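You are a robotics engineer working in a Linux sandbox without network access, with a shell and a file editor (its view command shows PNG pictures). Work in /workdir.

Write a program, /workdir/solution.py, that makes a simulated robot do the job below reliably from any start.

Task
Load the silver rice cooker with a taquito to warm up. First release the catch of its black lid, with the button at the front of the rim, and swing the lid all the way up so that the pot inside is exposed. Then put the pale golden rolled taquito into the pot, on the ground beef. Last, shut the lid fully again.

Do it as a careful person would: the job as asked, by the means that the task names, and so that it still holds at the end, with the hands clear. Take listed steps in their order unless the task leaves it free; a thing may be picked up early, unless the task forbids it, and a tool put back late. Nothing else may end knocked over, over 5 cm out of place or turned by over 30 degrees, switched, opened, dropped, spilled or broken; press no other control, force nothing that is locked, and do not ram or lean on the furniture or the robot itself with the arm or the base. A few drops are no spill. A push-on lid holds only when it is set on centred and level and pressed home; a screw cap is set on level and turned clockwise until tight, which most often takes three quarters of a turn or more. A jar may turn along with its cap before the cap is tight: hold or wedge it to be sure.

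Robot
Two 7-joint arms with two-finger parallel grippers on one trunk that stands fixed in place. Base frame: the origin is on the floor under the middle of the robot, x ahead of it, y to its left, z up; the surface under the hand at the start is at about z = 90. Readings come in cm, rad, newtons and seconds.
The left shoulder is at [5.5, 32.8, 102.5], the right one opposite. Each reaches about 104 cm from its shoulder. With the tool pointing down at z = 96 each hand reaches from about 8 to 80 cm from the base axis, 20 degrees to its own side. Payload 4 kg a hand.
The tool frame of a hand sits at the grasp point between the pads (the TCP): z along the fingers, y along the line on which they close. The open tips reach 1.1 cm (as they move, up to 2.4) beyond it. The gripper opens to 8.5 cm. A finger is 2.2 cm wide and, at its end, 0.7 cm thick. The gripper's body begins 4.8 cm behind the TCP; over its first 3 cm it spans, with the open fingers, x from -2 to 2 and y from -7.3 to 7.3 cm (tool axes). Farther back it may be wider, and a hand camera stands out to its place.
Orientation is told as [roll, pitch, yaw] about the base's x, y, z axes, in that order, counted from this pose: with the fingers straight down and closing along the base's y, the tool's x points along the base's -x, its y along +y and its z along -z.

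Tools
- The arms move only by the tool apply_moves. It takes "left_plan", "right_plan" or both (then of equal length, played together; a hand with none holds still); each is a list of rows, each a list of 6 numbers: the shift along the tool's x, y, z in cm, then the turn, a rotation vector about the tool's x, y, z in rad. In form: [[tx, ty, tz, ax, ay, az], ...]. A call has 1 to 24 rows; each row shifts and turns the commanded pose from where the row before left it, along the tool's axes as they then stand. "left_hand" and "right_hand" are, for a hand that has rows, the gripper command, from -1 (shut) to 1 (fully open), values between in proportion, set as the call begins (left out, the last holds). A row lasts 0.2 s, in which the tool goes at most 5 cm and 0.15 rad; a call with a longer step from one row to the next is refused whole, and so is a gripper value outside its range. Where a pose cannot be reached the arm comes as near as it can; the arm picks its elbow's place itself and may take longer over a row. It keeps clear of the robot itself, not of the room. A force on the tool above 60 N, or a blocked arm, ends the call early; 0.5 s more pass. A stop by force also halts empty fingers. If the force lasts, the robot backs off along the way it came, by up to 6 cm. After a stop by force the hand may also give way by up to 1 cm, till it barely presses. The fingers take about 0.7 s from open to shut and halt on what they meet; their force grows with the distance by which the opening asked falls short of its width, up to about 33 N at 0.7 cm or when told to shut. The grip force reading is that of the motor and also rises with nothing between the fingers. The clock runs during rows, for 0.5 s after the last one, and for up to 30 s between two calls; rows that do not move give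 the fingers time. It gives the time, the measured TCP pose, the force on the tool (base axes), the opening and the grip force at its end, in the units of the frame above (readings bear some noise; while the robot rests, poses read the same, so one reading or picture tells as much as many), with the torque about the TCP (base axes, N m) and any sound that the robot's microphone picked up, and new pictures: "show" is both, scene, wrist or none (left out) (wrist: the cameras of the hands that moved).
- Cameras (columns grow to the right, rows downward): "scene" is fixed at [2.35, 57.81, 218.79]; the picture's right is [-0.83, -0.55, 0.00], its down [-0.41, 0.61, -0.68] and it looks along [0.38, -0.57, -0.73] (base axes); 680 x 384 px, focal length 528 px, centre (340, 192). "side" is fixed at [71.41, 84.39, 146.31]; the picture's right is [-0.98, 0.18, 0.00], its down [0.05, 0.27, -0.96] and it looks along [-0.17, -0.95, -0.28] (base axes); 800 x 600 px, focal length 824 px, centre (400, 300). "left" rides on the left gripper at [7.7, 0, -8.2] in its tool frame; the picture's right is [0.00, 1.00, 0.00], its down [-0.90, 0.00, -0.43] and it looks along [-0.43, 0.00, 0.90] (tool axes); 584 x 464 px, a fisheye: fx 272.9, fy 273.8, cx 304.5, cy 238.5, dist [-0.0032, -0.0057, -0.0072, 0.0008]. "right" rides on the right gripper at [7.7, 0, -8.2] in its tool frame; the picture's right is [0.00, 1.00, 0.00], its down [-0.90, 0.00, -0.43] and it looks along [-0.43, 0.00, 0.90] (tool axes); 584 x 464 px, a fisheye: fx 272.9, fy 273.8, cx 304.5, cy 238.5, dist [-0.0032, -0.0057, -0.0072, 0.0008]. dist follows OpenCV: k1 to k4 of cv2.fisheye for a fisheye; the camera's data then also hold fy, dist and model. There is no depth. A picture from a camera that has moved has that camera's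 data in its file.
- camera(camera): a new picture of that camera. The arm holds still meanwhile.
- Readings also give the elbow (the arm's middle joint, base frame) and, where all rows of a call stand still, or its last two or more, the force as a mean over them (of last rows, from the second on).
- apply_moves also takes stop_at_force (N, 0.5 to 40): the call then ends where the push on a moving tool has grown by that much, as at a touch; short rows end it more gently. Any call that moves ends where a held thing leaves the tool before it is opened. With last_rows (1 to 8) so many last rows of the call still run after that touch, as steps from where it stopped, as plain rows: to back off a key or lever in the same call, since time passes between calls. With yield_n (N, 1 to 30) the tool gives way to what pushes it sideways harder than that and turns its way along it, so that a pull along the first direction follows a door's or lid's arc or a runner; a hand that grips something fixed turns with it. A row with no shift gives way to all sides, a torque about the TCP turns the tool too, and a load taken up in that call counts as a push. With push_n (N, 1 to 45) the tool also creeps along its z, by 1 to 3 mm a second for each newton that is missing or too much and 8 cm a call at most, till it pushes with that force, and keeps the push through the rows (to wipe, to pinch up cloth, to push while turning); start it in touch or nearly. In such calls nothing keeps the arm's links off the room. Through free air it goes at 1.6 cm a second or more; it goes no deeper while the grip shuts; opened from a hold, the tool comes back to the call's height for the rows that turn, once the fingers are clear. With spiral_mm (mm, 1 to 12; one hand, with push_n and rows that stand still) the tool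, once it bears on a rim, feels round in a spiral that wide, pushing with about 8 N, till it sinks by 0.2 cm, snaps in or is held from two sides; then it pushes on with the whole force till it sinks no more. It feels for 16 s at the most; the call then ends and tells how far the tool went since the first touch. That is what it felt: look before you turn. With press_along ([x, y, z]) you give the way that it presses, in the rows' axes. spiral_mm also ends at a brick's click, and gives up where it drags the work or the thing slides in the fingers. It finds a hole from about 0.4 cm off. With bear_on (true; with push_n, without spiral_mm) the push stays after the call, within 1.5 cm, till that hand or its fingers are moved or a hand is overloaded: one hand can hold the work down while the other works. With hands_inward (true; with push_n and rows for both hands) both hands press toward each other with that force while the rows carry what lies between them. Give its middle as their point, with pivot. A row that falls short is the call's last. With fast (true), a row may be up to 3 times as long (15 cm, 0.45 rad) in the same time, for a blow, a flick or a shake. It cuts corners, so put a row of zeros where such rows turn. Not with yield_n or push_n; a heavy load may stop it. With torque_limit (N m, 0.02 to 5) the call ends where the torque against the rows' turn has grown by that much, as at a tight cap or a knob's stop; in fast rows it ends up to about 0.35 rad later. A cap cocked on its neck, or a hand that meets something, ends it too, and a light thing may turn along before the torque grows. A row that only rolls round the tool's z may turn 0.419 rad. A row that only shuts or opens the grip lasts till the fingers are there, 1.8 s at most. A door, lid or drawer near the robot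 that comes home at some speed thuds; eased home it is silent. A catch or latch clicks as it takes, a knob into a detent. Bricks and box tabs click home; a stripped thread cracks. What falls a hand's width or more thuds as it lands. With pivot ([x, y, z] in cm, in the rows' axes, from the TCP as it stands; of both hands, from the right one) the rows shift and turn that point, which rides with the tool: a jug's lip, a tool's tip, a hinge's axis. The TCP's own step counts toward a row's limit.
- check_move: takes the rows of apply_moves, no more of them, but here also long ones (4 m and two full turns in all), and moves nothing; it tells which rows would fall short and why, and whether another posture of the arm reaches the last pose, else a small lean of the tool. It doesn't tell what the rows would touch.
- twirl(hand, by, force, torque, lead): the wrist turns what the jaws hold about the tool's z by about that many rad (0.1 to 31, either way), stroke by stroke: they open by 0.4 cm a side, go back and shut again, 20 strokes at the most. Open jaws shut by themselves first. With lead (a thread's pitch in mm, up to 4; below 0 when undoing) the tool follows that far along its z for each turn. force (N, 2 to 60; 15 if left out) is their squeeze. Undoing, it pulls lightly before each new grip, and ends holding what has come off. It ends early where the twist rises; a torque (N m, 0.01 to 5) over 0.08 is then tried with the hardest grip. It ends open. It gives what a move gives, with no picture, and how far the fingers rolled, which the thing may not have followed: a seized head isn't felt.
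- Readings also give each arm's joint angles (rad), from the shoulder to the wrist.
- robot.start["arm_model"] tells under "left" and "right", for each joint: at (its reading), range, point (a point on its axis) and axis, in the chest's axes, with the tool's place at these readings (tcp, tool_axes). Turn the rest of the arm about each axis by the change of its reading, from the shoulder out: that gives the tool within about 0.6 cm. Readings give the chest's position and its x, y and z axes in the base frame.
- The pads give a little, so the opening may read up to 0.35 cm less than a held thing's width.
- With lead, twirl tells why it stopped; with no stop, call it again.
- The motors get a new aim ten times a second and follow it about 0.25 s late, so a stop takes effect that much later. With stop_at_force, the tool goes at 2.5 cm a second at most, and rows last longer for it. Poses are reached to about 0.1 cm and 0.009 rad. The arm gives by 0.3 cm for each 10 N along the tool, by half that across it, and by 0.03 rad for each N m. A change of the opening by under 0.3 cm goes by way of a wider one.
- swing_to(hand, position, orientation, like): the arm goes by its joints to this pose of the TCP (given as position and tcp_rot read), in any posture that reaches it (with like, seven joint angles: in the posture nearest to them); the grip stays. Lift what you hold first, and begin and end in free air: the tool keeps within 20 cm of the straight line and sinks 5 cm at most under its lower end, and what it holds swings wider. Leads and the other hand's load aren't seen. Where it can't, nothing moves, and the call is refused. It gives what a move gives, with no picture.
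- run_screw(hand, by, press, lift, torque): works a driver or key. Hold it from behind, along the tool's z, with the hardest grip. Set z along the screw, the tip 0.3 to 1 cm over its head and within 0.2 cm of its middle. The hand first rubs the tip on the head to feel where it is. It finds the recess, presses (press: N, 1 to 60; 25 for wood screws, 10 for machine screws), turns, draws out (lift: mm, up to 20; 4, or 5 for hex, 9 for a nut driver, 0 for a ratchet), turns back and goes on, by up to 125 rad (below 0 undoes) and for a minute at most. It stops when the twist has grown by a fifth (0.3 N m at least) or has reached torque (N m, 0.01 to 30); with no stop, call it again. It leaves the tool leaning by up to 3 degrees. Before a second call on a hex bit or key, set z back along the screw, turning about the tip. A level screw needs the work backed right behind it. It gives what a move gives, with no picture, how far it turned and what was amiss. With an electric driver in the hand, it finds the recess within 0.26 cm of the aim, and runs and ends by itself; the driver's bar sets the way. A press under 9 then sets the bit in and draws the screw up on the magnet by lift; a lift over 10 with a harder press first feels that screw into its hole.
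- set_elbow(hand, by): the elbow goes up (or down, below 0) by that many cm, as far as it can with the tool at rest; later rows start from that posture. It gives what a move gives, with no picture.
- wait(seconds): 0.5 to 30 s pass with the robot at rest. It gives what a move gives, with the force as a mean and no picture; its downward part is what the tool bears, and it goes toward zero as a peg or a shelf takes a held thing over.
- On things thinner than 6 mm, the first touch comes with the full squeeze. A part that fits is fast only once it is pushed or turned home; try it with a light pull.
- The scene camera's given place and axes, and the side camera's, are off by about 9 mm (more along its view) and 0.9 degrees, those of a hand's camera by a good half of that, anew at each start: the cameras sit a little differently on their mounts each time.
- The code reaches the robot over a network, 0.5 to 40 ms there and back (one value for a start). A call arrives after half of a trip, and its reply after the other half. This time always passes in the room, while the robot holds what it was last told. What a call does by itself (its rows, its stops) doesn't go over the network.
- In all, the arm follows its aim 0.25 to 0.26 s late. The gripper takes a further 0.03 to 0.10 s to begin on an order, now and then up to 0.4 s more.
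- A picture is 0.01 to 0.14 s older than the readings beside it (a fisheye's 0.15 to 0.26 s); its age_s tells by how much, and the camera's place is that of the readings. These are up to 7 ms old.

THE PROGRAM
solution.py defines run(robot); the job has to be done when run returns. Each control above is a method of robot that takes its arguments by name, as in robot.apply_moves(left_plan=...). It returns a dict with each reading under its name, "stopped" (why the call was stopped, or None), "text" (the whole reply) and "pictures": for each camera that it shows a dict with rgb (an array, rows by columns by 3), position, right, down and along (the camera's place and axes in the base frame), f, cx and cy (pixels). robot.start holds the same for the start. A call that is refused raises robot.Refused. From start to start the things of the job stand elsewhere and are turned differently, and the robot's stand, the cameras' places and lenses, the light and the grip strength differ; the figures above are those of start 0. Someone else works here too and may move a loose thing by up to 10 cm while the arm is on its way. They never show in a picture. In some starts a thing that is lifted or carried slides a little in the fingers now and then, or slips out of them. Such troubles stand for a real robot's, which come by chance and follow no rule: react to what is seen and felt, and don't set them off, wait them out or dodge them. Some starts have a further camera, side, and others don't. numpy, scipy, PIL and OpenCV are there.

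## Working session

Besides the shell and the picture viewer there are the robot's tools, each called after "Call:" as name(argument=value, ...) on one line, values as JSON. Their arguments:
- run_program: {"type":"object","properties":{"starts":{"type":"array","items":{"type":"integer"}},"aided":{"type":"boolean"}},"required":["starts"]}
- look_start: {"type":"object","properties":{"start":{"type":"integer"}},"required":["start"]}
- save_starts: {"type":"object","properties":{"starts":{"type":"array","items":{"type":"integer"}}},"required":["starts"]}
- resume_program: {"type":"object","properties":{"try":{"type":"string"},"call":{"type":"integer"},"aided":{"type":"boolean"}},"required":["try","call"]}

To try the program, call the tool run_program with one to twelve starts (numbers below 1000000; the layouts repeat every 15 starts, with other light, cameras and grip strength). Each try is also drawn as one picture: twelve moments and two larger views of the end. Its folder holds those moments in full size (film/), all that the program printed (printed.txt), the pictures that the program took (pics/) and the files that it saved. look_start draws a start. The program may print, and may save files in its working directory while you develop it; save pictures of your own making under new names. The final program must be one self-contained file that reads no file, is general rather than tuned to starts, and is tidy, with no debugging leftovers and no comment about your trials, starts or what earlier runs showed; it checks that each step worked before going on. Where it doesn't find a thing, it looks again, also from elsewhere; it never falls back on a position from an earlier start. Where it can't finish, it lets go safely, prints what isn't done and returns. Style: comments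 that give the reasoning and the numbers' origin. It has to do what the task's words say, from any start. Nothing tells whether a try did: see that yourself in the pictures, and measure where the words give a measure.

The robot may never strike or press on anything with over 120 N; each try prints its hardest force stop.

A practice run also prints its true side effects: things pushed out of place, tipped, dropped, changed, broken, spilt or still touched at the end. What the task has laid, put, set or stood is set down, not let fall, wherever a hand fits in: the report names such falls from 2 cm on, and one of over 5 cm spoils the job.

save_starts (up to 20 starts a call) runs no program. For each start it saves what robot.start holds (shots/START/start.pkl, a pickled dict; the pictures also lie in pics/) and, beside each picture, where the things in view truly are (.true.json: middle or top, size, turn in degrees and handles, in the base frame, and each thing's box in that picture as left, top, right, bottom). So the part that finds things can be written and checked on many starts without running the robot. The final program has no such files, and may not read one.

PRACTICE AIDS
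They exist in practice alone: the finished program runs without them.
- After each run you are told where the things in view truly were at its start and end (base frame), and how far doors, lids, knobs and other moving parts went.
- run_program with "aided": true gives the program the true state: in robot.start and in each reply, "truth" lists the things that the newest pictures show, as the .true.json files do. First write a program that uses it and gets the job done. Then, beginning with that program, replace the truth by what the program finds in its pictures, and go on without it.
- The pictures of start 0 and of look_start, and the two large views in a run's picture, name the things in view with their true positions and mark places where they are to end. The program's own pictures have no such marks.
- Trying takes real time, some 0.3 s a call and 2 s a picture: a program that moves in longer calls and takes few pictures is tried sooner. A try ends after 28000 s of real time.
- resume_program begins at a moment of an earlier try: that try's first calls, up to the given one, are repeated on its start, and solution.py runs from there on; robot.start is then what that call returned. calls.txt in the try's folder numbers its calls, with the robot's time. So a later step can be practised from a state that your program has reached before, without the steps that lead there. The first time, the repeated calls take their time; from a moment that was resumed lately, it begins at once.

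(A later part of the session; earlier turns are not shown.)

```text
truly, parts that move: rice cooker lid turns from 0 (shut) to 91 (open) degrees: 1.2 at the start, -0 to 91 on the way, 1.2 at the end; lid release button slides from 0 (shut) to 4 (open) mm: -0 at the start, -0 to 3.2 on the way, -0 at the end; orange air fryer heat dial turns from 0 (shut) to 240 (open) degrees: 0 at the start, 0 to 0 on the way, 0 at the end; orange air fryer timer dial turns from 0 (shut) to 240 (open) degrees: 0 at the start, 0 to 0 on the way, 0 at the end; cook button slides from 0 (shut) to 2 (open) mm: -0 at the start, -0 to -0 on the way, -0 at the end; warm button slides from 0 (shut) to 2 (open) mm: -0 at the start, -0 to -0 on the way, -0 at the end; black air fryer heat dial turns from 0 (shut) to 240 (open) degrees: 0 at the start, 0 to 0 on the way, 0 at the end; black air fryer timer dial turns from 0 (shut) to 240 (open) degrees: 0 at the start, 0 to 0 on the way, 0 at the end
 5.0 | ([39.7, 5.4, 90.9], 17.0, 0) ([86.5, 0.6, 105.7], 91.0)
low 34.6 [39.11  5.17 94.05] q [1.632, 0.408, 0.689, 2.025, 0.529, 0.693, -1.695] open 5.0 | ([39.7, 5.4, 90.9], 17.0, 0) ([86.5, 0.6, 105.7], 91.0)
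   >> 37.5 ["stopped in row 11 (left hand): the force on the tool changed by as much as was asked; the commanded pose now lies on the row's line, as far along as the tool got"]
touch [38.96  5.12 92.34] [-0.5, 0.0, 1.3]
gripped [39.04  5.15 92.73] [0.3, 0.2, 0.1] 2.03 38.7
lifted 40.8 [39.01  5.18 98.66] q [1.648, 0.312, 0.684, 1.955, 0.531, 0.838, -1.637] open 2.03 | ([39.8, 5.4, 96.8], 17.0, 1) ([86.5, 0.6, 105.7], 91.0)
before 44.0 [ 59.61  19.25 111.02] q [-0.045, 0.213, -0.162, 1.597, -0.349, 0.815, 0.677] open 2.03 | ([60.3, 18.8, 109.2], -35.0, 0) ([86.5, 0.6, 105.7], 91.0)
above 45.7 [ 77.13   7.15 107.25] q [0.23, 0.709, -0.091, 0.929, -0.155, 0.927, 0.384] open 2.03 | ([77.8, 6.7, 105.4], -35.0, 0) ([86.5, 0.6, 105.7], 91.0)
   >> 48.8 ["stopped in row 13 (left hand): the force on the tool changed by as much as was asked; the commanded pose now lies on the row's line, as far along as the tool got"]
down [ 77.04   7.22 104.94] [0.3, 0.2, 0.2]
letgo 50.3 [ 77.03   7.22 104.93] q [0.223, 0.717, -0.098, 0.979, -0.161, 0.876, 0.394] open 3.54 | ([77.7, 6.8, 103.2], -34.0, 4) ([86.5, 0.6, 105.7], 91.0)
placed 52.5 [ 70.23  11.76 113.  ] q [0.04, 0.41, -0.225, 1.372, -0.302, 0.653, 0.565] open 3.54 | ([77.7, 6.7, 103.1], -34.0, 4) ([86.5, 0.6, 105.7], 91.0)
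watch 54.7 [ 57.49  30.51 113.84] q [-1.058, 0.298, -0.7, 1.888, -1.185, 0.92, 1.932] open 3.54 | ([77.7, 6.7, 103.1], -34.0, 5) ([86.5, 0.6, 105.7], 91.0)
elbow [20.93, -24.26, 140.78]
elbow [33.21, -25.89, 133.79]
elbow [35.21, -23.72, 131.1]
half 71.0 [ 57.49  30.47 113.86] q [-1.056, 0.298, -0.698, 1.885, -1.182, 0.922, 1.927] open 3.54 | ([77.8, 6.7, 103.1], -33.0, 6) ([86.5, 0.6, 105.7], 48.3)
ajar 73.1 [ 57.49  30.47 113.87] q [-1.056, 0.298, -0.698, 1.885, -1.182, 0.922, 1.927] open 3.54 | ([77.8, 6.7, 103.1], -33.0, 6) ([86.5, 0.6, 105.7], 8.5)
   >> 76.6 ['heard: click', "stopped in row 15 (right hand): the force on the tool changed by as much as was asked; the commanded pose now lies on the row's line, as far along as the tool got"]
pressed [ -8.54158854  -3.38370653 111.61      ] [-0.3, 0.4, 1.3]
elbow [11.08, -27.48, 143.75]
shut 78.2 [ 57.5   30.45 113.87] q [-1.056, 0.298, -0.698, 1.885, -1.182, 0.922, 1.927] open 3.54 | ([77.8, 6.7, 103.0], -33.0, 7) ([86.5, 0.6, 105.7], 1.2)

start 6: the program ran to its end; ended at 78 s after 44 calls; force stops 0; side effects: none; picture: runs/006_start6/film.png
truly, at the start (base frame, cm): rice cooker lid middle [77.6, 6.7, 108.1], turned to 1.2 degrees (shut 0.0, open 91.0); taquito middle [50.8, 15.2, 90.9], turned 117.0 degrees; black air fryer plug middle [54.0, -53.8, 106.2], turned -180.0 degrees; cooking spoon middle [65.5, -26.5, 91.5], turned 68.0 degrees; small bowl middle [57.0, 54.5, 92.0], turned -90.0 degrees; lid release button middle [68.5, 13.0, 102.8], slid to -0.0 (shut 0.0, open 0.4); potato wedge bag middle [70.8, 32.1, 92.0]
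truly, at the end (base frame, cm): rice cooker lid middle [77.6, 6.7, 108.1], turned to 1.2 degrees (shut 0.0, open 91.0); taquito middle [77.3, 6.7, 103.3], turned 146.0 degrees; lid release button middle [68.5, 13.0, 102.8], slid to -0.0 (shut 0.0, open 0.4); potato wedge bag middle [70.8, 32.1, 92.0]; orange air fryer heat dial middle [87.4, 30.8, 116.7], turned to 0.0 degrees (shut 0.0, open 240.0); warm button middle [74.3, -3.7, 96.3], slid to -0.0 (shut 0.0, open 0.2); small bowl middle [57.0, 54.5, 92.0], turned -90.0 degrees; orange air fryer timer dial middle [90.3, 18.4, 116.7], turned to 0.0 degrees (shut 0.0, open 240.0); rice cooker middle [78.0, 6.4, 98.2], turned -124.0 degrees; measuring jug middle [77.2, 59.2, 97.3], turned 110.0 degrees; orange air fryer basket middle [97.5, 26.6, 100.2], turned -77.0 degrees; black air fryer heat dial middle [91.1, -31.8, 114.9], turned to 0.0 degrees (shut 0.0, open 240.0); cooking spoon middle [65.5, -26.5, 91.5], turned 68.0 degrees; taco shell middle [60.2, 67.3, 93.2], turned 4.0 degrees
truly, parts that move: rice cooker lid turns from 0 (shut) to 91 (open) degrees: 1.2 at the start, -0 to 91 on the way, 1.2 at the end; lid release button slides from 0 (shut) to 4 (open) mm: -0 at the start, -0 to 3.1 on the way, -0 at the end; cook button slides from 0 (shut) to 2 (open) mm: -0 at the start, -0 to -0 on the way, -0 at the end; orange air fryer heat dial turns from 0 (shut) to 240 (open) degrees: 0 at the start, 0 to 0 on the way, 0 at the end; orange air fryer timer dial turns from 0 (shut) to 240 (open) degrees: 0 at the start, 0 to 0 on the way, 0 at the end; warm button slides from 0 (shut) to 2 (open) mm: -0 at the start, -0 to -0 on the way, -0 at the end; black air fryer heat dial turns from 0 (shut) to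 240 (open) degrees: 0 at the start, 0 to 0 on the way, 0 at the end; black air fryer timer dial turns from 0 (shut) to 240 (open) degrees: 0 at the start, 0 to 0 on the way, 0 at the end
([50.8, 15.2, 90.9], 117.0, 0) ([86.5, 0.6, 105.7], 91.0)
low 35.6 [50.65 15.89 93.96] q [-0.173, 0.375, -0.269, 2.007, -0.808, 0.595, 1.682] open 5.03 | ([50.8, 15.2, 90.9], 117.0, 0) ([86.5, 0.6, 105.7], 91.0)
   >> 38.2 ["stopped in row 10 (left hand): the force on the tool changed by as much as was asked; the commanded pose now lies on the row's line, as far along as the tool got"]
touch [50.4  15.71 92.35] [-0.6, 0.8, 1.3]
gripped [50.51 15.64 92.73] [0.1, -0.1, 0.7] 1.99 30.3
lifted 41.5 [50.44 15.6  98.86] q [-0.145, 0.281, -0.232, 1.939, -0.716, 0.724, 1.529] open 1.99 | ([50.7, 15.1, 97.0], 117.0, 0) ([86.5, 0.6, 105.7], 91.0)
before 42.9 [ 59.5   19.32 111.13] q [0.319, 0.202, 0.293, 1.606, -0.497, 0.864, 0.791] open 1.99 | ([59.9, 19.0, 109.3], 145.0, 1) ([86.5, 0.6, 105.7], 91.0)
above 44.8 [ 77.27   7.19 106.83] q [0.382, 0.714, 0.267, 0.937, -0.475, 0.967, 0.55] open 1.99 | ([77.7, 6.9, 105.0], 144.0, 0) ([86.5, 0.6, 105.7], 91.0)
   >> 47.4 ["stopped in row 11 (left hand): the force on the tool changed by as much as was asked; the commanded pose now lies on the row's line, as far along as the tool got"]
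down [ 76.99   7.11 105.07] [-1.2, 0.6, 0.2]
letgo 48.7 [ 76.99   7.11 105.07] q [0.386, 0.71, 0.255, 0.998, -0.478, 0.909, 0.569] open 3.58 | ([77.4, 6.8, 103.5], 146.0, 4) ([86.5, 0.6, 105.7], 91.0)
placed 50.9 [ 70.31  11.94 112.93] q [0.283, 0.398, 0.155, 1.382, -0.588, 0.71, 0.763] open 3.58 | ([77.3, 6.7, 103.4], 146.0, 10) ([86.5, 0.6, 105.7], 91.0)
watch 52.8 [ 57.47  30.23 114.02] q [-0.81, 0.241, -0.384, 1.897, -1.26, 1.016, 1.967] open 3.58 | ([77.3, 6.7, 103.4], 146.0, 10) ([86.5, 0.6, 105.7], 91.0)
elbow [21.06, -23.88, 140.59]
elbow [33.38, -26.37, 133.84]
elbow [35.24, -23.71, 131.3]
half 69.8 [ 57.48  30.25 114.04] q [-0.81, 0.243, -0.38, 1.894, -1.257, 1.019, 1.963] open 3.58 | ([77.3, 6.7, 103.4], 146.0, 10) ([86.5, 0.6, 105.7], 48.1)
ajar 72.0 [ 57.48  30.25 114.03] q [-0.81, 0.243, -0.38, 1.894, -1.257, 1.019, 1.963] open 3.58 | ([77.3, 6.7, 103.4], 146.0, 10) ([86.5, 0.6, 105.7], 9.4)
   >> 75.5 ['heard: click', "stopped in row 15 (right hand): the force on the tool changed by as much as was asked; the commanded pose now lies on the row's line, as far along as the tool got"]
pressed [ -8.53158854  -3.54370653 111.61      ] [0.7, 0.7, 1.3]
elbow [11.11, -27.41, 143.74]
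shut 77.8 [ 57.48  30.25 114.04] q [-0.81, 0.243, -0.38, 1.894, -1.257, 1.019, 1.963] open 3.58 | ([77.3, 6.7, 103.3], 146.0, 10) ([86.5, 0.6, 105.7], 1.2)

start 7: the program ran to its end; ended at 81 s after 44 calls; force stops 0; side effects: none; picture: runs/006_start7/film.png
truly, at the start (base frame, cm): rice cooker lid middle [82.6, 6.7, 108.1], turned to 1.2 degrees (shut 0.0, open 91.0); taquito middle [54.3, 15.5, 90.9], turned 70.0 degrees; black air fryer plug middle [59.0, -53.8, 106.2], turned -180.0 degrees; cooking spoon middle [70.5, -26.5, 91.5], turned 68.0 degrees; small bowl middle [62.0, 54.5, 92.0], turned -90.0 degrees; lid release button middle [73.5, 13.0, 102.8], slid to -0.0 (shut 0.0, open 0.4); potato wedge bag middle [75.8, 32.1, 92.0]
truly, at the end (base frame, cm): rice cooker lid middle [82.6, 6.7, 108.1], turned to 1.2 degrees (shut 0.0, open 91.0); taquito middle [82.5, 6.9, 103.2], turned -33.0 degrees; lid release button middle [73.5, 13.0, 102.8], slid to -0.0 (shut 0.0, open 0.4); potato wedge bag middle [75.8, 32.1, 92.0]; orange air fryer heat dial middle [92.4, 30.8, 116.7], turned to 0.0 degrees (shut 0.0, open 240.0); small bowl middle [62.0, 54.5, 92.0], turned -90.0 degrees; rice cooker middle [83.0, 6.4, 98.2], turned -125.0 degrees; orange air fryer timer dial middle [95.3, 18.4, 116.7], turned to 0.0 degrees (shut 0.0, open 240.0); measuring jug middle [82.2, 59.2, 97.3], turned 110.0 degrees; orange air fryer basket middle [102.5, 26.6, 100.2], turned -77.0 degrees; black air fryer heat dial middle [96.1, -31.8, 114.9], turned to 0.0 degrees (shut 0.0, open 240.0); taco shell middle [65.2, 67.3, 93.2], turned 4.0 degrees; cooking spoon middle [70.5, -26.5, 91.5], turned 68.0 degrees
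truly, parts that move: rice cooker lid turns from 0 (shut) to 91 (open) degrees: 1.2 at the start, -0 to 91 on the way, 1.2 at the end; lid release button slides from 0 (shut) to 4 (open) mm: -0 at the start, -0 to 3.2 on the way, -0 at the end; orange air fryer heat dial turns from 0 (shut) to 240 (open) degrees: 0 at the start, 0 to 0 on the way, 0 at the end; orange air fryer timer dial turns from 0 (shut) to 240 (open) degrees: 0 at the start, 0 to 0 on the way, 0 at the end; cook button slides from 0 (shut) to 2 (open) mm: -0 at the start, -0 to -0 on the way, -0 at the end; black air fryer heat dial turns from 0 (shut) to 240 (open) degrees: 0 at the start, 0 to 0 on the way, 0 at the end; black air fryer timer dial turns from 0 (shut) to 240 (open) degrees: 0 at the start, 0 to 0 on the way, 0 at the end
| ([54.3, 15.5, 90.9], 70.0, 0) ([91.5, 0.6, 105.7], 91.0)
low 37.8 [54.09 14.84 93.91] q [0.922, 0.721, 0.415, 1.391, 0.339, 1.243, -1.937] open 5.05 | ([54.3, 15.5, 90.9], 70.0, 0) ([91.5, 0.6, 105.7], 91.0)
   >> 40.3 ["stopped in row 10 (left hand): the force on the tool changed by as much as was asked; the commanded pose now lies on the row's line, as far along as the tool got"]
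touch [54.05 14.84 92.35] [-0.4, 0.0, 0.6]
gripped [54.23 14.97 92.74] [0.4, 0.0, -0.1] 2.0 31.1
lifted 43.6 [54.1  14.9  98.69] q [0.927, 0.668, 0.429, 1.323, 0.346, 1.349, -1.895] open 2.0 | ([54.3, 15.4, 96.9], 70.0, 1) ([91.5, 0.6, 105.7], 91.0)
before 47.4 [ 64.6   19.35 111.14] q [-0.372, 0.396, -0.668, 1.422, -0.002, 0.831, 0.428] open 2.0 | ([65.0, 19.0, 109.3], -36.0, 0) ([91.5, 0.6, 105.7], 91.0)
above 49.1 [ 82.09   6.96 107.03] q [0.133, 0.908, -0.459, 0.595, 0.22, 1.091, 0.251] open 2.0 | ([82.5, 6.7, 105.2], -35.0, 0) ([91.5, 0.6, 105.7], 91.0)
   >> 52.0 ["stopped in row 12 (left hand): the force on the tool changed by as much as was asked; the commanded pose now lies on the row's line, as far along as the tool got"]
down [ 81.96   7.22 104.97] [-0.1, 0.1, 0.8]
letgo 53.3 [ 81.95   7.22 104.98] q [0.106, 0.901, -0.466, 0.682, 0.209, 1.016, 0.251] open 3.59 | ([82.4, 6.9, 103.3], -33.0, 4) ([91.5, 0.6, 105.7], 91.0)
placed 55.6 [ 75.54  11.76 112.98] q [-0.136, 0.592, -0.583, 1.154, 0.093, 0.721, 0.318] open 3.59 | ([82.4, 6.9, 103.3], -33.0, 4) ([91.5, 0.6, 105.7], 91.0)
watch 57.4 [ 62.36  30.69 113.77] q [-1.274, 0.787, -1.464, 1.747, -0.185, 0.473, 1.127] open 3.59 | ([82.4, 6.9, 103.3], -33.0, 5) ([91.5, 0.6, 105.7], 91.0)
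elbow [24.72, -23.12, 138.61]
elbow [36.89, -27.07, 130.03]
elbow [39.21, -25.0, 126.89]
half 73.5 [ 62.35  30.72 113.69] q [-1.272, 0.789, -1.463, 1.747, -0.183, 0.475, 1.127] open 3.59 | ([82.4, 6.9, 103.3], -33.0, 5) ([91.5, 0.6, 105.7], 48.2)
ajar 75.6 [ 62.34  30.72 113.7 ] q [-1.274, 0.789, -1.463, 1.747, -0.183, 0.475, 1.127] open 3.59 | ([82.5, 6.8, 103.2], -33.0, 5) ([91.5, 0.6, 105.7], 9.3)
   >> 79.3 ['heard: click', "stopped in row 16 (right hand): the force on the tool changed by as much as was asked; the commanded pose now lies on the row's line, as far along as the tool got"]
pressed [ -8.43158854  -3.59370653 111.62      ] [-0.3, 0.8, 2.0]
elbow [16.26, -22.79, 141.95]
shut 80.8 [ 62.36  30.74 113.68] q [-1.272, 0.789, -1.463, 1.745, -0.183, 0.475, 1.127] open 3.59 | ([82.5, 6.9, 103.2], -33.0, 5) ([91.5, 0.6, 105.7], 1.2)

start 8: the program ran to its end; ended at 83 s after 44 calls; force stops 0; side effects: none; picture: runs/006_start8/film.png
truly, at the start (base frame, cm): rice cooker lid middle [82.6, 6.7, 108.1], turned to 1.2 degrees (shut 0.0, open 91.0); taquito middle [41.7, -8.8, 90.9], turned -6.0 degrees; black air fryer plug middle [59.0, -53.8, 106.2], turned -180.0 degrees; cooking spoon middle [70.5, -26.5, 91.5], turned 68.0 degrees; small bowl middle [62.0, 54.5, 92.0], turned -90.0 degrees; packet drawer middle [49.6, -33.9, 74.2], slid to 0.0 (shut 0.0, open 34.0); lid release button middle [73.5, 13.0, 102.8], slid to -0.0 (shut 0.0, open 0.4); potato wedge bag middle [75.8, 32.1, 92.0]
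truly, at the end (base frame, cm): rice cooker lid middle [82.6, 6.7, 108.1], turned to 1.2 degrees (shut 0.0, open 91.0); taquito middle [82.7, 6.9, 103.1], turned -32.0 degrees; lid release button middle [73.5, 13.0, 102.8], slid to -0.0 (shut 0.0, open 0.4); potato wedge bag middle [75.8, 32.1, 92.0]; orange air fryer heat dial middle [92.4, 30.8, 116.7], turned to 0.0 degrees (shut 0.0, open 240.0); small bowl middle [62.0, 54.5, 92.0], turned -90.0 degrees; orange air fryer timer dial middle [95.3, 18.4, 116.7], turned to 0.0 degrees (shut 0.0, open 240.0); rice cooker middle [83.0, 6.4, 98.2], turned -124.0 degrees; measuring jug middle [82.2, 59.2, 97.3], turned 110.0 degrees; orange air fryer basket middle [102.5, 26.6, 100.2], turned -77.0 degrees; black air fryer heat dial middle [96.1, -31.8, 114.9], turned to 0.0 degrees (shut 0.0, open 240.0); cooking spoon middle [70.5, -26.5, 91.5], turned 68.0 degrees; taco shell middle [65.2, 67.3, 93.2], turned 4.0 degrees
truly, parts that move: rice cooker lid turns from 0 (shut) to 91 (open) degrees: 1.2 at the start, -0 to 91 on the way, 1.2 at the end; packet drawer slides from 0 (shut) to 340 (open) mm: 0 at the start, 0 to 0 on the way, 0 at the end; lid release button slides from 0 (shut) to 4 (open) mm: -0 at the start, -0 to 3 on the way, -0 at the end; orange air fryer heat dial turns from 0 (shut) to 240 (open) degrees: 0 at the start, 0 to 0 on the way, 0 at the end; orange air fryer timer dial turns from 0 (shut) to 240 (open) degrees: 0 at the start, 0 to 0 on the way, 0 at the end; linen drawer slides from 0 (shut) to 340 (open) mm: 0 at the start, 0 to 0 on the way, 0 at the end; cook button slides from 0 (shut) to 2 (open) mm: -0 at the start, -0 to -0 on the way, -0 at the end; warm button slides from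 0 (shut) to 2 (open) mm: -0 at the start, -0 to -0 on the way, -0 at the end
344] open 5.03 | ([41.7, -8.8, 90.9], -6.0, 0) ([91.5, 0.6, 105.7], 91.0)
low 38.9 [40.92 -8.61 93.83] q [1.396, 0.492, 0.342, 1.805, 0.621, 0.623, -1.482] open 5.03 | ([41.7, -8.8, 90.9], -6.0, 0) ([91.5, 0.6, 105.7], 91.0)
   >> 41.5 ["stopped in row 10 (left hand): the force on the tool changed by as much as was asked; the commanded pose now lies on the row's line, as far along as the tool got"]
touch [41.   -8.53 92.33] [0.6, 0.1, 0.4]
gripped [40.98 -8.46 92.76] [0.1, -0.1, 0.2] 2.0 28.2
lifted 44.9 [40.9  -8.41 98.85] q [1.375, 0.414, 0.309, 1.735, 0.576, 0.756, -1.381] open 2.0 | ([41.7, -8.5, 97.0], -6.0, 1) ([91.5, 0.6, 105.7], 91.0)
before 47.7 [ 64.63  19.07 110.74] q [-0.333, 0.389, -0.616, 1.433, -0.028, 0.817, 0.438] open 2.0 | ([65.3, 18.6, 108.9], -34.0, 0) ([91.5, 0.6, 105.7], 91.0)
above 49.5 [ 82.16   7.39 107.11] q [0.127, 0.895, -0.428, 0.616, 0.18, 1.07, 0.267] open 2.0 | ([82.8, 6.9, 105.3], -34.0, 1) ([91.5, 0.6, 105.7], 91.0)
   >> 52.9 ["stopped in row 14 (left hand): the force on the tool changed by as much as was asked; the commanded pose now lies on the row's line, as far along as the tool got"]
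down [ 82.06   7.39 104.95] [-0.1, -0.9, 0.9]
letgo 54.2 [ 82.07   7.28 104.93] q [0.119, 0.901, -0.426, 0.674, 0.178, 1.019, 0.264] open 3.58 | ([82.7, 6.9, 103.3], -33.0, 4) ([91.5, 0.6, 105.7], 91.0)
placed 55.8 [ 75.29  11.85 112.99] q [-0.141, 0.586, -0.588, 1.164, 0.094, 0.719, 0.318] open 3.58 | ([82.7, 6.9, 103.3], -33.0, 5) ([91.5, 0.6, 105.7], 91.0)
watch 58.3 [ 62.78  30.6  114.01] q [-1.257, 0.775, -1.44, 1.728, -0.222, 0.49, 1.15] open 3.58 | ([82.7, 6.9, 103.3], -32.0, 6) ([91.5, 0.6, 105.7], 91.0)
elbow [25.09, -23.33, 138.9]
elbow [37.18, -27.03, 130.31]
elbow [39.19, -24.94, 126.92]
half 74.7 [ 62.72  30.61 113.92] q [-1.258, 0.777, -1.44, 1.73, -0.22, 0.489, 1.152] open 3.58 | ([82.7, 6.9, 103.2], -32.0, 6) ([91.5, 0.6, 105.7], 48.1)
ajar 77.0 [ 62.71  30.62 113.92] q [-1.258, 0.777, -1.44, 1.73, -0.22, 0.489, 1.15] open 3.58 | ([82.7, 6.9, 103.2], -32.0, 6) ([91.5, 0.6, 105.7], 7.9)
   >> 80.4 ['heard: click', "stopped in row 14 (right hand): the force on the tool changed by as much as was asked; the commanded pose now lies on the row's line, as far along as the tool got"]
pressed [ -8.42158854  -3.37370653 111.65      ] [-0.4, 0.0, 0.8]
elbow [16.18, -23.15, 142.22]
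shut 82.7 [ 62.71  30.61 113.92] q [-1.258, 0.775, -1.44, 1.73, -0.22, 0.489, 1.15] open 3.58 | ([82.7, 6.9, 103.1], -32.0, 6) ([91.5, 0.6, 105.7], 1.2)

start 9: the program ran to its end; ended at 82 s after 44 calls; force stops 0; side effects: none; picture: runs/006_start9/film.png
truly, at the start (base frame, cm): rice cooker lid middle [72.6, 11.7, 108.1], turned to 1.2 degrees (shut 0.0, open 91.0); taquito middle [27.1, -0.4, 90.9], turned 106.0 degrees; black air fryer plug middle [49.0, -48.8, 106.2], turned -180.0 degrees; cooking spoon middle [60.5, -21.5, 91.5], turned 68.0 degrees; lid release button middle [63.5, 18.0, 102.8], slid to -0.0 (shut 0.0, open 0.4); potato wedge bag middle [65.8, 37.1, 92.0]; small bowl middle [52.0, 59.5, 92.0], turned -90.0 degrees; packet drawer middle [39.6, -28.9, 74.2], slid to 0.0 (shut 0.0, open 34.0); linen drawer middle [39.6, 13.4, 74.2], slid to 0.0 (shut 0.0, open 34.0); rice cooker middle [73.0, 11.4, 98.2], turned -124.0 degrees
truly, at the end (base frame, cm): rice cooker lid middle [72.6, 11.7, 108.1], turned to 1.2 degrees (shut 0.0, open 91.0); taquito middle [72.7, 11.7, 103.3], turned 147.0 degrees; lid release button middle [63.5, 18.0, 102.8], slid to -0.0 (shut 0.0, open 0.4); potato wedge bag middle [65.8, 37.1, 92.0]; orange air fryer heat dial middle [82.4, 35.8, 116.7], turned to 0.0 degrees (shut 0.0, open 240.0); small bowl middle [52.0, 59.5, 92.0], turned -90.0 degrees; rice cooker middle [73.0, 11.4, 98.2], turned -124.0 degrees; orange air fryer timer dial middle [85.3, 23.4, 116.7], turned to 0.0 degrees (shut 0.0, open 240.0); measuring jug middle [72.2, 64.2, 97.3], turned 110.0 degrees; orange air fryer basket middle [92.5, 31.6, 100.2], turned -77.0 degrees; black air fryer heat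 dial middle [86.1, -26.8, 114.9], turned to 0.0 degrees (shut 0.0, open 240.0); cooking spoon middle [60.5, -21.5, 91.5], turned 68.0 degrees; taco shell middle [55.2, 72.3, 93.2], turned 4.0 degrees
truly, parts that move: rice cooker lid turns from 0 (shut) to 91 (open) degrees: 1.2 at the start, -0 to 91 on the way, 1.2 at the end; lid release button slides from 0 (shut) to 4 (open) mm: -0 at the start, -0 to 3.2 on the way, -0 at the end; packet drawer slides from 0 (shut) to 340 (open) mm: 0 at the start, 0 to 0 on the way, 0 at the end; linen drawer slides from 0 (shut) to 340 (open) mm: 0 at the start, 0 to 0 on the way, 0 at the end; orange air fryer timer dial turns from 0 (shut) to 240 (open) degrees: 0 at the start, 0 to 0 on the way, 0 at the end; orange air fryer heat dial turns from 0 (shut) to 240 (open) degrees: 0 at the start, 0 to 0 on the way, 0 at the end; cook button slides from 0 (shut) to 2 (open) mm: -0 at the start, -0 to -0 on the way, -0 at the end; warm button slides from 0 (shut) to 2 (open) mm: -0 at the start, -0 to -0 on the way, -0 at the end
-0.4, 90.9], 106.0, 0) ([81.5, 5.6, 105.7], 91.0)
low 35.2 [26.78  0.15 94.05] q [1.093, 0.077, 0.351, 2.423, -1.279, 0.347, 1.712] open 5.04 | ([27.1, -0.4, 90.9], 106.0, 0) ([81.5, 5.6, 105.7], 91.0)
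   >> 38.0 ["stopped in row 11 (left hand): the force on the tool changed by as much as was asked; the commanded pose now lies on the row's line, as far along as the tool got"]
touch [26.8   0.26 92.34] [-0.6, -0.5, 2.2]
gripped [26.82  0.28 92.75] [-0.5, -0.3, 0.3] 2.02 38.3
lifted 41.8 [26.75  0.26 98.87] q [1.112, -0.052, 0.325, 2.321, -0.714, 0.415, 1.107] open 2.02 | ([27.0, -0.5, 97.0], 106.0, 0) ([81.5, 5.6, 105.7], 91.0)
before 44.6 [ 54.62  24.46 110.85] q [0.609, 0.093, 0.733, 1.763, -0.581, 0.908, 0.984] open 2.02 | ([55.2, 24.0, 109.0], 145.0, 0) ([81.5, 5.6, 105.7], 91.0)
above 46.5 [ 72.13  12.07 106.99] q [0.569, 0.595, 0.672, 1.237, -0.806, 0.976, 0.841] open 2.02 | ([72.7, 11.6, 105.2], 145.0, 0) ([81.5, 5.6, 105.7], 91.0)
   >> 49.5 ["stopped in row 12 (left hand): the force on the tool changed by as much as was asked; the commanded pose now lies on the row's line, as far along as the tool got"]
down [ 72.04  12.15 105.01] [-0.1, -0.4, 1.1]
letgo 50.8 [ 72.04  12.15 105.  ] q [0.564, 0.602, 0.651, 1.286, -0.822, 0.925, 0.876] open 3.55 | ([72.7, 11.8, 103.4], 146.0, 1) ([81.5, 5.6, 105.7], 91.0)
placed 53.0 [ 65.25  16.81 113.01] q [0.541, 0.288, 0.611, 1.588, -0.866, 0.792, 1.065] open 3.55 | ([72.7, 11.7, 103.4], 146.0, 1) ([81.5, 5.6, 105.7], 91.0)
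watch 55.5 [ 52.42  35.55 113.93] q [-0.349, 0.195, 0.419, 1.955, -1.279, 1.361, 2.093] open 3.55 | ([72.7, 11.7, 103.4], 146.0, 1) ([81.5, 5.6, 105.7], 91.0)
elbow [16.55, -24.23, 142.3]
elbow [28.47, -23.54, 136.69]
elbow [30.87, -21.19, 134.16]
half 72.8 [ 52.41  35.54 113.93] q [-0.349, 0.194, 0.419, 1.955, -1.279, 1.361, 2.093] open 3.55 | ([72.7, 11.7, 103.4], 146.0, 1) ([81.5, 5.6, 105.7], 48.4)
ajar 75.9 [ 52.41  35.55 113.93] q [-0.349, 0.195, 0.419, 1.955, -1.279, 1.361, 2.093] open 3.55 | ([72.7, 11.7, 103.3], 147.0, 1) ([81.5, 5.6, 105.7], 9.4)
   >> 79.5 ['heard: click', "stopped in row 15 (right hand): the force on the tool changed by as much as was asked; the commanded pose now lies on the row's line, as far along as the tool got"]
pressed [ -8.47158854  -3.48370653 111.63      ] [-0.5, 0.4, 0.6]
elbow [8.6, -29.93, 144.43]
shut 81.8 [ 52.41  35.55 113.93] q [-0.349, 0.194, 0.419, 1.955, -1.279, 1.361, 2.093] open 3.55 | ([72.7, 11.7, 103.3], 147.0, 1) ([81.5, 5.6, 105.7], 1.2)

start 10: the program ran to its end; ended at 77 s after 44 calls; force stops 0; side effects: none; picture: runs/006_start10/film.png
truly, at the start (base frame, cm): rice cooker lid middle [82.6, 1.7, 108.1], turned to 1.2 degrees (shut 0.0, open 91.0); taquito middle [54.8, 5.7, 90.9], turned -161.0 degrees; inner pot middle [82.5, 1.8, 99.8], turned -124.0 degrees; black air fryer plug middle [59.0, -58.8, 106.2], turned -180.0 degrees; small bowl middle [62.0, 49.5, 92.0], turned -90.0 degrees; cooking spoon middle [70.5, -31.5, 91.5], turned 68.0 degrees; potato wedge bag middle [75.8, 27.1, 92.0]; taco shell middle [65.2, 62.3, 93.2], turned 4.0 degrees
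truly, at the end (base frame, cm): rice cooker lid middle [82.6, 1.7, 108.1], turned to 1.2 degrees (shut 0.0, open 91.0); taquito middle [82.9, 1.9, 103.1], turned 147.0 degrees; inner pot middle [82.5, 1.8, 99.8], turned -124.0 degrees; lid release button middle [73.5, 8.0, 102.8], slid to -0.0 (shut 0.0, open 0.4); potato wedge bag middle [75.8, 27.1, 92.0]; orange air fryer heat dial middle [92.4, 25.8, 116.7], turned to 0.0 degrees (shut 0.0, open 240.0); small bowl middle [62.0, 49.5, 92.0], turned -90.0 degrees; orange air fryer timer dial middle [95.3, 13.4, 116.7], turned to 0.0 degrees (shut 0.0, open 240.0); rice cooker middle [83.0, 1.4, 98.2], turned -124.0 degrees; measuring jug middle [82.2, 54.2, 97.3], turned 110.0 degrees; orange air fryer basket middle [102.5, 21.6, 100.2], turned -77.0 degrees; black air fryer heat dial middle [96.1, -36.8, 114.9], turned to 0.0 degrees (shut 0.0, open 240.0); cooking spoon middle [70.5, -31.5, 91.5], turned 68.0 degrees; taco shell middle [65.2, 62.3, 93.2], turned 4.0 degrees
truly, parts that move: rice cooker lid turns from 0 (shut) to 91 (open) degrees: 1.2 at the start, -0 to 91 on the way, 1.2 at the end; lid release button slides from 0 (shut) to 4 (open) mm: -0 at the start, -0 to 3.1 on the way, -0 at the end; orange air fryer heat dial turns from 0 (shut) to 240 (open) degrees: 0 at the start, 0 to 0 on the way, 0 at the end; orange air fryer timer dial turns from 0 (shut) to 240 (open) degrees: 0 at the start, 0 to 0 on the way, 0 at the end; cook button slides from 0 (shut) to 2 (open) mm: -0 at the start, -0 to -0 on the way, -0 at the end; black air fryer heat dial turns from 0 (shut) to 240 (open) degrees: 0 at the start, 0 to 0 on the way, 0 at the end; black air fryer timer dial turns from 0 (shut)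 to 240 (open) degrees: 0 at the start, 0 to 0 on the way, 0 at the end
.8, 5.7, 90.9], -161.0, 0) ([91.5, -4.4, 105.7], 91.0)
low 35.0 [54.03  5.58 93.97] q [1.553, 0.862, 1.311, 1.744, -0.567, 0.709, -0.529] open 5.05 | ([54.8, 5.7, 90.9], -161.0, 0) ([91.5, -4.4, 105.7], 91.0)
   >> 37.6 ["stopped in row 10 (left hand): the force on the tool changed by as much as was asked; the commanded pose now lies on the row's line, as far along as the tool got"]
touch [54.14  5.37 92.35] [-0.5, 0.1, 0.4]
gripped [54.15  5.34 92.77] [-0.4, 0.4, 0.5] 2.0 27.8
lifted 41.1 [54.09  5.41 98.89] q [1.583, 0.798, 1.375, 1.681, -0.494, 0.803, -0.548] open 2.0 | ([54.8, 5.6, 97.0], -162.0, 0) ([91.5, -4.4, 105.7], 91.0)
before 43.3 [ 64.55  14.32 110.92] q [0.665, 0.377, 0.702, 1.443, -0.679, 0.946, 0.817] open 2.0 | ([65.2, 14.0, 109.1], 145.0, 0) ([91.5, -4.4, 105.7], 91.0)
above 45.2 [ 82.06   2.03 107.11] q [0.459, 0.956, 0.618, 0.483, -0.761, 1.218, 0.447] open 2.0 | ([82.6, 1.6, 105.3], 144.0, 0) ([91.5, -4.4, 105.7], 91.0)
   >> 48.3 ["stopped in row 13 (left hand): the force on the tool changed by as much as was asked; the commanded pose now lies on the row's line, as far along as the tool got"]
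down [ 82.17   2.37 104.95] [0.4, -0.8, 1.4]
letgo 49.9 [ 82.16   2.36 104.96] q [0.49, 0.949, 0.654, 0.588, -0.801, 1.154, 0.508] open 3.6 | ([82.8, 1.9, 103.3], 147.0, 3) ([91.5, -4.4, 105.7], 91.0)
placed 51.8 [ 75.17   6.93 112.95] q [0.56, 0.576, 0.578, 1.159, -0.838, 0.866, 0.794] open 3.6 | ([82.8, 1.9, 103.3], 147.0, 3) ([91.5, -4.4, 105.7], 91.0)
watch 53.6 [ 62.73  25.36 113.99] q [-0.387, 0.283, -0.086, 1.817, -1.358, 0.944, 1.927] open 3.6 | ([82.8, 1.9, 103.2], 147.0, 3) ([91.5, -4.4, 105.7], 91.0)
elbow [25.74, -24.93, 138.79]
elbow [38.07, -29.25, 129.62]
elbow [39.76, -27.63, 126.93]
half 69.8 [ 62.76  25.43 114.01] q [-0.386, 0.284, -0.082, 1.813, -1.358, 0.946, 1.925] open 3.6 | ([82.8, 1.9, 103.2], 147.0, 3) ([91.5, -4.4, 105.7], 48.7)
ajar 72.3 [ 62.77  25.43 114.01] q [-0.386, 0.284, -0.082, 1.815, -1.358, 0.946, 1.925] open 3.6 | ([82.8, 1.9, 103.2], 147.0, 3) ([91.5, -4.4, 105.7], 8.8)
   >> 75.8 ['heard: click', "stopped in row 14 (right hand): the force on the tool changed by as much as was asked; the commanded pose now lies on the row's line, as far along as the tool got"]
pressed [ -8.37158854  -3.37370653 111.64      ] [-0.7, 0.0, 1.7]
elbow [16.7, -24.14, 142.16]
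shut 77.3 [ 62.78  25.43 114.  ] q [-0.386, 0.284, -0.082, 1.813, -1.358, 0.946, 1.925] open 3.6 | ([82.9, 1.9, 103.1], 147.0, 4) ([91.5, -4.4, 105.7], 1.2)

start 11: the program ran to its end; ended at 78 s after 44 calls; force stops 0; side effects: none; picture: runs/006_start11/film.png
truly, at the start (base frame, cm): rice cooker lid middle [82.6, 6.7, 108.1], turned to 1.2 degrees (shut 0.0, open 91.0); taquito middle [51.7, 3.3, 90.9], turned -10.0 degrees; black air fryer plug middle [59.0, -53.8, 106.2], turned -180.0 degrees; cooking spoon middle [70.5, -26.5, 91.5], turned 68.0 degrees; lid release button middle [73.5, 13.0, 102.8], slid to -0.0 (shut 0.0, open 0.4); potato wedge bag middle [75.8, 32.1, 92.0]
truly, at the end (base frame, cm): rice cooker lid middle [82.6, 6.7, 108.1], turned to 1.2 degrees (shut 0.0, open 91.0); taquito middle [82.6, 6.9, 103.2], turned -33.0 degrees; lid release button middle [73.5, 13.0, 102.8], slid to -0.0 (shut 0.0, open 0.4); potato wedge bag middle [75.8, 32.1, 92.0]; orange air fryer heat dial middle [92.4, 30.8, 116.7], turned to 0.0 degrees (shut 0.0, open 240.0); small bowl middle [62.0, 54.5, 92.0], turned -90.0 degrees; orange air fryer timer dial middle [95.3, 18.4, 116.7], turned to 0.0 degrees (shut 0.0, open 240.0); rice cooker middle [83.0, 6.4, 98.2], turned -124.0 degrees; measuring jug middle [82.2, 59.2, 97.3], turned 110.0 degrees; orange air fryer basket middle [102.5, 26.6, 100.2], turned -77.0 degrees; black air fryer heat dial middle [96.1, -31.8, 114.9], turned to 0.0 degrees (shut 0.0, open 240.0); cooking spoon middle [70.5, -26.5, 91.5], turned 68.0 degrees; taco shell middle [65.2, 67.3, 93.2], turned 4.0 degrees
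truly, parts that move: rice cooker lid turns from 0 (shut) to 91 (open) degrees: 1.2 at the start, -0 to 91 on the way, 1.2 at the end; lid release button slides from 0 (shut) to 4 (open) mm: -0 at the start, -0 to 3 on the way, -0 at the end; orange air fryer heat dial turns from 0 (shut) to 240 (open) degrees: 0 at the start, 0 to 0 on the way, 0 at the end; orange air fryer timer dial turns from 0 (shut) to 240 (open) degrees: 0 at the start, 0 to 0 on the way, 0 at the end; cook button slides from 0 (shut) to 2 (open) mm: -0 at the start, -0 to -0 on the way, -0 at the end; warm button slides from 0 (shut) to 2 (open) mm: -0 at the start, -0 to -0 on the way, -0 at the end; black air fryer heat dial turns from 0 (shut) to 240 (open) degrees: 0 at the start, 0 to 0 on the way, 0 at the end; black air fryer timer dial turns from 0 (shut) to 240 (open) degrees: 0 at the start, 0 to 0 on the way, 0 at the end
en 5.05 | ([51.7, 3.3, 90.9], -10.0, 0) ([91.5, 0.6, 105.7], 91.0)
low 35.2 [50.97  3.29 93.95] q [1.096, 0.405, 0.442, 1.972, 0.476, 0.305, -0.984] open 5.05 | ([51.7, 3.3, 90.9], -10.0, 0) ([91.5, 0.6, 105.7], 91.0)
   >> 37.9 ["stopped in row 11 (left hand): the force on the tool changed by as much as was asked; the commanded pose now lies on the row's line, as far along as the tool got"]
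touch [51.06  3.5  92.34] [0.1, 0.3, 0.0]
gripped [51.05  3.52 92.78] [-0.3, 0.0, 0.8] 2.01 31.2
lifted 41.2 [51.04  3.43 98.73] q [1.059, 0.316, 0.384, 1.897, 0.435, 0.457, -0.895] open 2.01 | ([51.7, 3.3, 96.9], -10.0, 0) ([91.5, 0.6, 105.7], 91.0)
before 43.3 [ 64.85  19.09 111.02] q [-0.363, 0.408, -0.668, 1.41, 0.007, 0.838, 0.417] open 2.01 | ([65.4, 18.7, 109.0], -35.0, 0) ([91.5, 0.6, 105.7], 91.0)
above 45.9 [ 82.03   7.3  106.93] q [0.124, 0.901, -0.463, 0.616, 0.225, 1.077, 0.25] open 2.01 | ([82.6, 6.9, 104.9], -35.0, 1) ([91.5, 0.6, 105.7], 91.0)
   >> 48.8 ["stopped in row 12 (left hand): the force on the tool changed by as much as was asked; the commanded pose now lies on the row's line, as far along as the tool got"]
down [ 82.03   7.33 105.24] [0.1, -1.0, 0.8]
letgo 50.9 [ 82.04   7.21 105.26] q [0.11, 0.904, -0.466, 0.667, 0.218, 1.028, 0.248] open 3.55 | ([82.6, 6.9, 103.3], -34.0, 1) ([91.5, 0.6, 105.7], 91.0)
placed 53.1 [ 75.16  12.   112.9 ] q [-0.155, 0.586, -0.6, 1.178, 0.091, 0.707, 0.33] open 3.55 | ([82.6, 6.9, 103.3], -34.0, 1) ([91.5, 0.6, 105.7], 91.0)
watch 54.9 [ 62.66  30.17 113.87] q [-1.258, 0.78, -1.454, 1.745, -0.204, 0.464, 1.134] open 3.55 | ([82.6, 6.9, 103.3], -34.0, 2) ([91.5, 0.6, 105.7], 91.0)
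elbow [24.62, -22.69, 138.58]
elbow [36.86, -27.35, 130.3]
elbow [39.28, -24.97, 126.65]
half 71.2 [ 62.67  30.35 113.84] q [-1.26, 0.782, -1.452, 1.742, -0.202, 0.471, 1.134] open 3.55 | ([82.6, 6.9, 103.3], -33.0, 2) ([91.5, 0.6, 105.7], 48.4)
ajar 73.3 [ 62.67  30.34 113.84] q [-1.26, 0.782, -1.452, 1.742, -0.202, 0.471, 1.134] open 3.55 | ([82.6, 6.9, 103.3], -33.0, 2) ([91.5, 0.6, 105.7], 8.9)
   >> 76.7 ['heard: click', "stopped in row 14 (right hand): the force on the tool changed by as much as was asked; the commanded pose now lies on the row's line, as far along as the tool got"]
pressed [ -8.50158854  -3.47370653 111.62      ] [-0.4, -0.4, 2.3]
elbow [15.81, -22.48, 141.8]
shut 78.2 [ 62.68  30.36 113.83] q [-1.26, 0.782, -1.452, 1.74, -0.202, 0.471, 1.134] open 3.55 | ([82.6, 6.9, 103.2], -33.0, 2) ([91.5, 0.6, 105.7], 1.2)

start 12: the program ran to its end; ended at 80 s after 44 calls; force stops 0; side effects: none; picture: runs/006_start12/film.png
truly, at the start (base frame, cm): rice cooker lid middle [72.6, 11.7, 108.1], turned to 1.2 degrees (shut 0.0, open 91.0); taquito middle [37.1, 11.7, 90.9], turned -82.0 degrees; black air fryer plug middle [49.0, -48.8, 106.2], turned -180.0 degrees; cooking spoon middle [60.5, -21.5, 91.5], turned 68.0 degrees; lid release button middle [63.5, 18.0, 102.8], slid to -0.0 (shut 0.0, open 0.4); potato wedge bag middle [65.8, 37.1, 92.0]; small bowl middle [52.0, 59.5, 92.0], turned -90.0 degrees; rice cooker middle [73.0, 11.4, 98.2], turned -124.0 degrees
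truly, at the end (base frame, cm): rice cooker lid middle [72.6, 11.7, 108.1], turned to 1.2 degrees (shut 0.0, open 91.0); taquito middle [72.6, 11.8, 103.2], turned -33.0 degrees; lid release button middle [63.5, 18.0, 102.8], slid to -0.0 (shut 0.0, open 0.4); potato wedge bag middle [65.8, 37.1, 92.0]; orange air fryer heat dial middle [82.4, 35.8, 116.7], turned to 0.0 degrees (shut 0.0, open 240.0); small bowl middle [52.0, 59.5, 92.0], turned -90.0 degrees; orange air fryer timer dial middle [85.3, 23.4, 116.7], turned to 0.0 degrees (shut 0.0, open 240.0); rice cooker middle [73.0, 11.4, 98.2], turned -124.0 degrees; measuring jug middle [72.2, 64.2, 97.3], turned 110.0 degrees; orange air fryer basket middle [92.5, 31.6, 100.2], turned -77.0 degrees; black air fryer heat dial middle [86.1, -26.8, 114.9], turned to 0.0 degrees (shut 0.0, open 240.0); cooking spoon middle [60.5, -21.5, 91.5], turned 68.0 degrees; taco shell middle [55.2, 72.3, 93.2], turned 4.0 degrees
truly, parts that move: rice cooker lid turns from 0 (shut) to 91 (open) degrees: 1.2 at the start, -0 to 91 on the way, 1.2 at the end; lid release button slides from 0 (shut) to 4 (open) mm: -0 at the start, -0 to 3.2 on the way, -0 at the end; orange air fryer timer dial turns from 0 (shut) to 240 (open) degrees: 0 at the start, 0 to 0 on the way, 0 at the end; orange air fryer heat dial turns from 0 (shut) to 240 (open) degrees: 0 at the start, 0 to 0 on the way, 0 at the end; cook button slides from 0 (shut) to 2 (open) mm: -0 at the start, -0 to -0 on the way, -0 at the end; warm button slides from 0 (shut) to 2 (open) mm: -0 at the start, -0 to -0 on the way, -0 at the end; black air fryer heat dial turns from 0 (shut) to 240 (open) degrees: 0 at the start, 0 to 0 on the way, 0 at the end; black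 air fryer timer dial turns from 0 (shut) to 240 (open) degrees: 0 at the start, 0 to 0 on the way, 0 at the end
en 5.02 | ([37.1, 11.7, 90.9], -82.0, 0) ([81.5, 5.6, 105.7], 91.0)
low 35.9 [36.91 12.5  93.92] q [0.611, 0.229, 0.611, 2.264, -1.026, 0.899, 2.169] open 5.02 | ([37.1, 11.7, 90.9], -82.0, 0) ([81.5, 5.6, 105.7], 91.0)
   >> 38.6 ["stopped in row 11 (left hand): the force on the tool changed by as much as was asked; the commanded pose now lies on the row's line, as far along as the tool got"]
touch [37.1  12.37 92.32] [0.5, 1.4, 0.5]
gripped [37.04 12.37 92.72] [1.2, -0.2, -0.7] 1.98 19.1
lifted 42.0 [37.05 12.49 98.74] q [0.642, 0.115, 0.606, 2.173, -0.86, 0.955, 1.943] open 1.98 | ([37.2, 11.8, 96.9], -82.0, 0) ([81.5, 5.6, 105.7], 91.0)
before 44.1 [ 54.55  24.25 110.87] q [0.595, 0.086, 0.705, 1.768, -0.569, 0.895, 0.972] open 1.98 | ([55.1, 23.9, 109.1], -35.0, 0) ([81.5, 5.6, 105.7], 91.0)
above 46.1 [ 72.18  12.22 107.01] q [0.565, 0.597, 0.677, 1.236, -0.815, 0.983, 0.843] open 1.98 | ([72.7, 11.8, 105.2], -34.0, 1) ([81.5, 5.6, 105.7], 91.0)
   >> 49.4 ["stopped in row 14 (left hand): the force on the tool changed by as much as was asked; the commanded pose now lies on the row's line, as far along as the tool got"]
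down [ 72.02  12.14 104.93] [0.9, 0.3, 0.4]
letgo 50.7 [ 72.02  12.14 104.93] q [0.565, 0.6, 0.653, 1.295, -0.831, 0.918, 0.89] open 3.59 | ([72.6, 11.8, 103.3], -33.0, 3) ([81.5, 5.6, 105.7], 91.0)
placed 52.3 [ 65.17  16.89 112.97] q [0.553, 0.288, 0.623, 1.588, -0.857, 0.794, 1.054] open 3.59 | ([72.6, 11.8, 103.3], -33.0, 4) ([81.5, 5.6, 105.7], 91.0)
watch 54.3 [ 52.62  35.41 113.86] q [-0.286, 0.202, 0.49, 1.957, -1.292, 1.375, 2.105] open 3.59 | ([72.6, 11.8, 103.3], -33.0, 4) ([81.5, 5.6, 105.7], 91.0)
elbow [16.4, -24.07, 142.3]
elbow [28.6, -23.9, 136.97]
elbow [30.67, -20.83, 134.27]
half 71.7 [ 52.61  35.42 113.88] q [-0.286, 0.202, 0.49, 1.955, -1.29, 1.377, 2.103] open 3.59 | ([72.6, 11.7, 103.2], -33.0, 5) ([81.5, 5.6, 105.7], 47.8)
ajar 73.9 [ 52.61  35.43 113.88] q [-0.286, 0.202, 0.49, 1.955, -1.29, 1.377, 2.103] open 3.59 | ([72.6, 11.7, 103.2], -33.0, 5) ([81.5, 5.6, 105.7], 8.7)
   >> 77.5 ['heard: click', "stopped in row 15 (right hand): the force on the tool changed by as much as was asked; the commanded pose now lies on the row's line, as far along as the tool got"]
pressed [ -8.60158854  -3.44370653 111.6       ] [-0.5, 0.7, 1.2]
elbow [8.22, -29.75, 144.51]
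shut 79.8 [ 52.61  35.43 113.88] q [-0.286, 0.202, 0.49, 1.955, -1.29, 1.377, 2.103] open 3.59 | ([72.6, 11.8, 103.2], -33.0, 5) ([81.5, 5.6, 105.7], 1.2)
```

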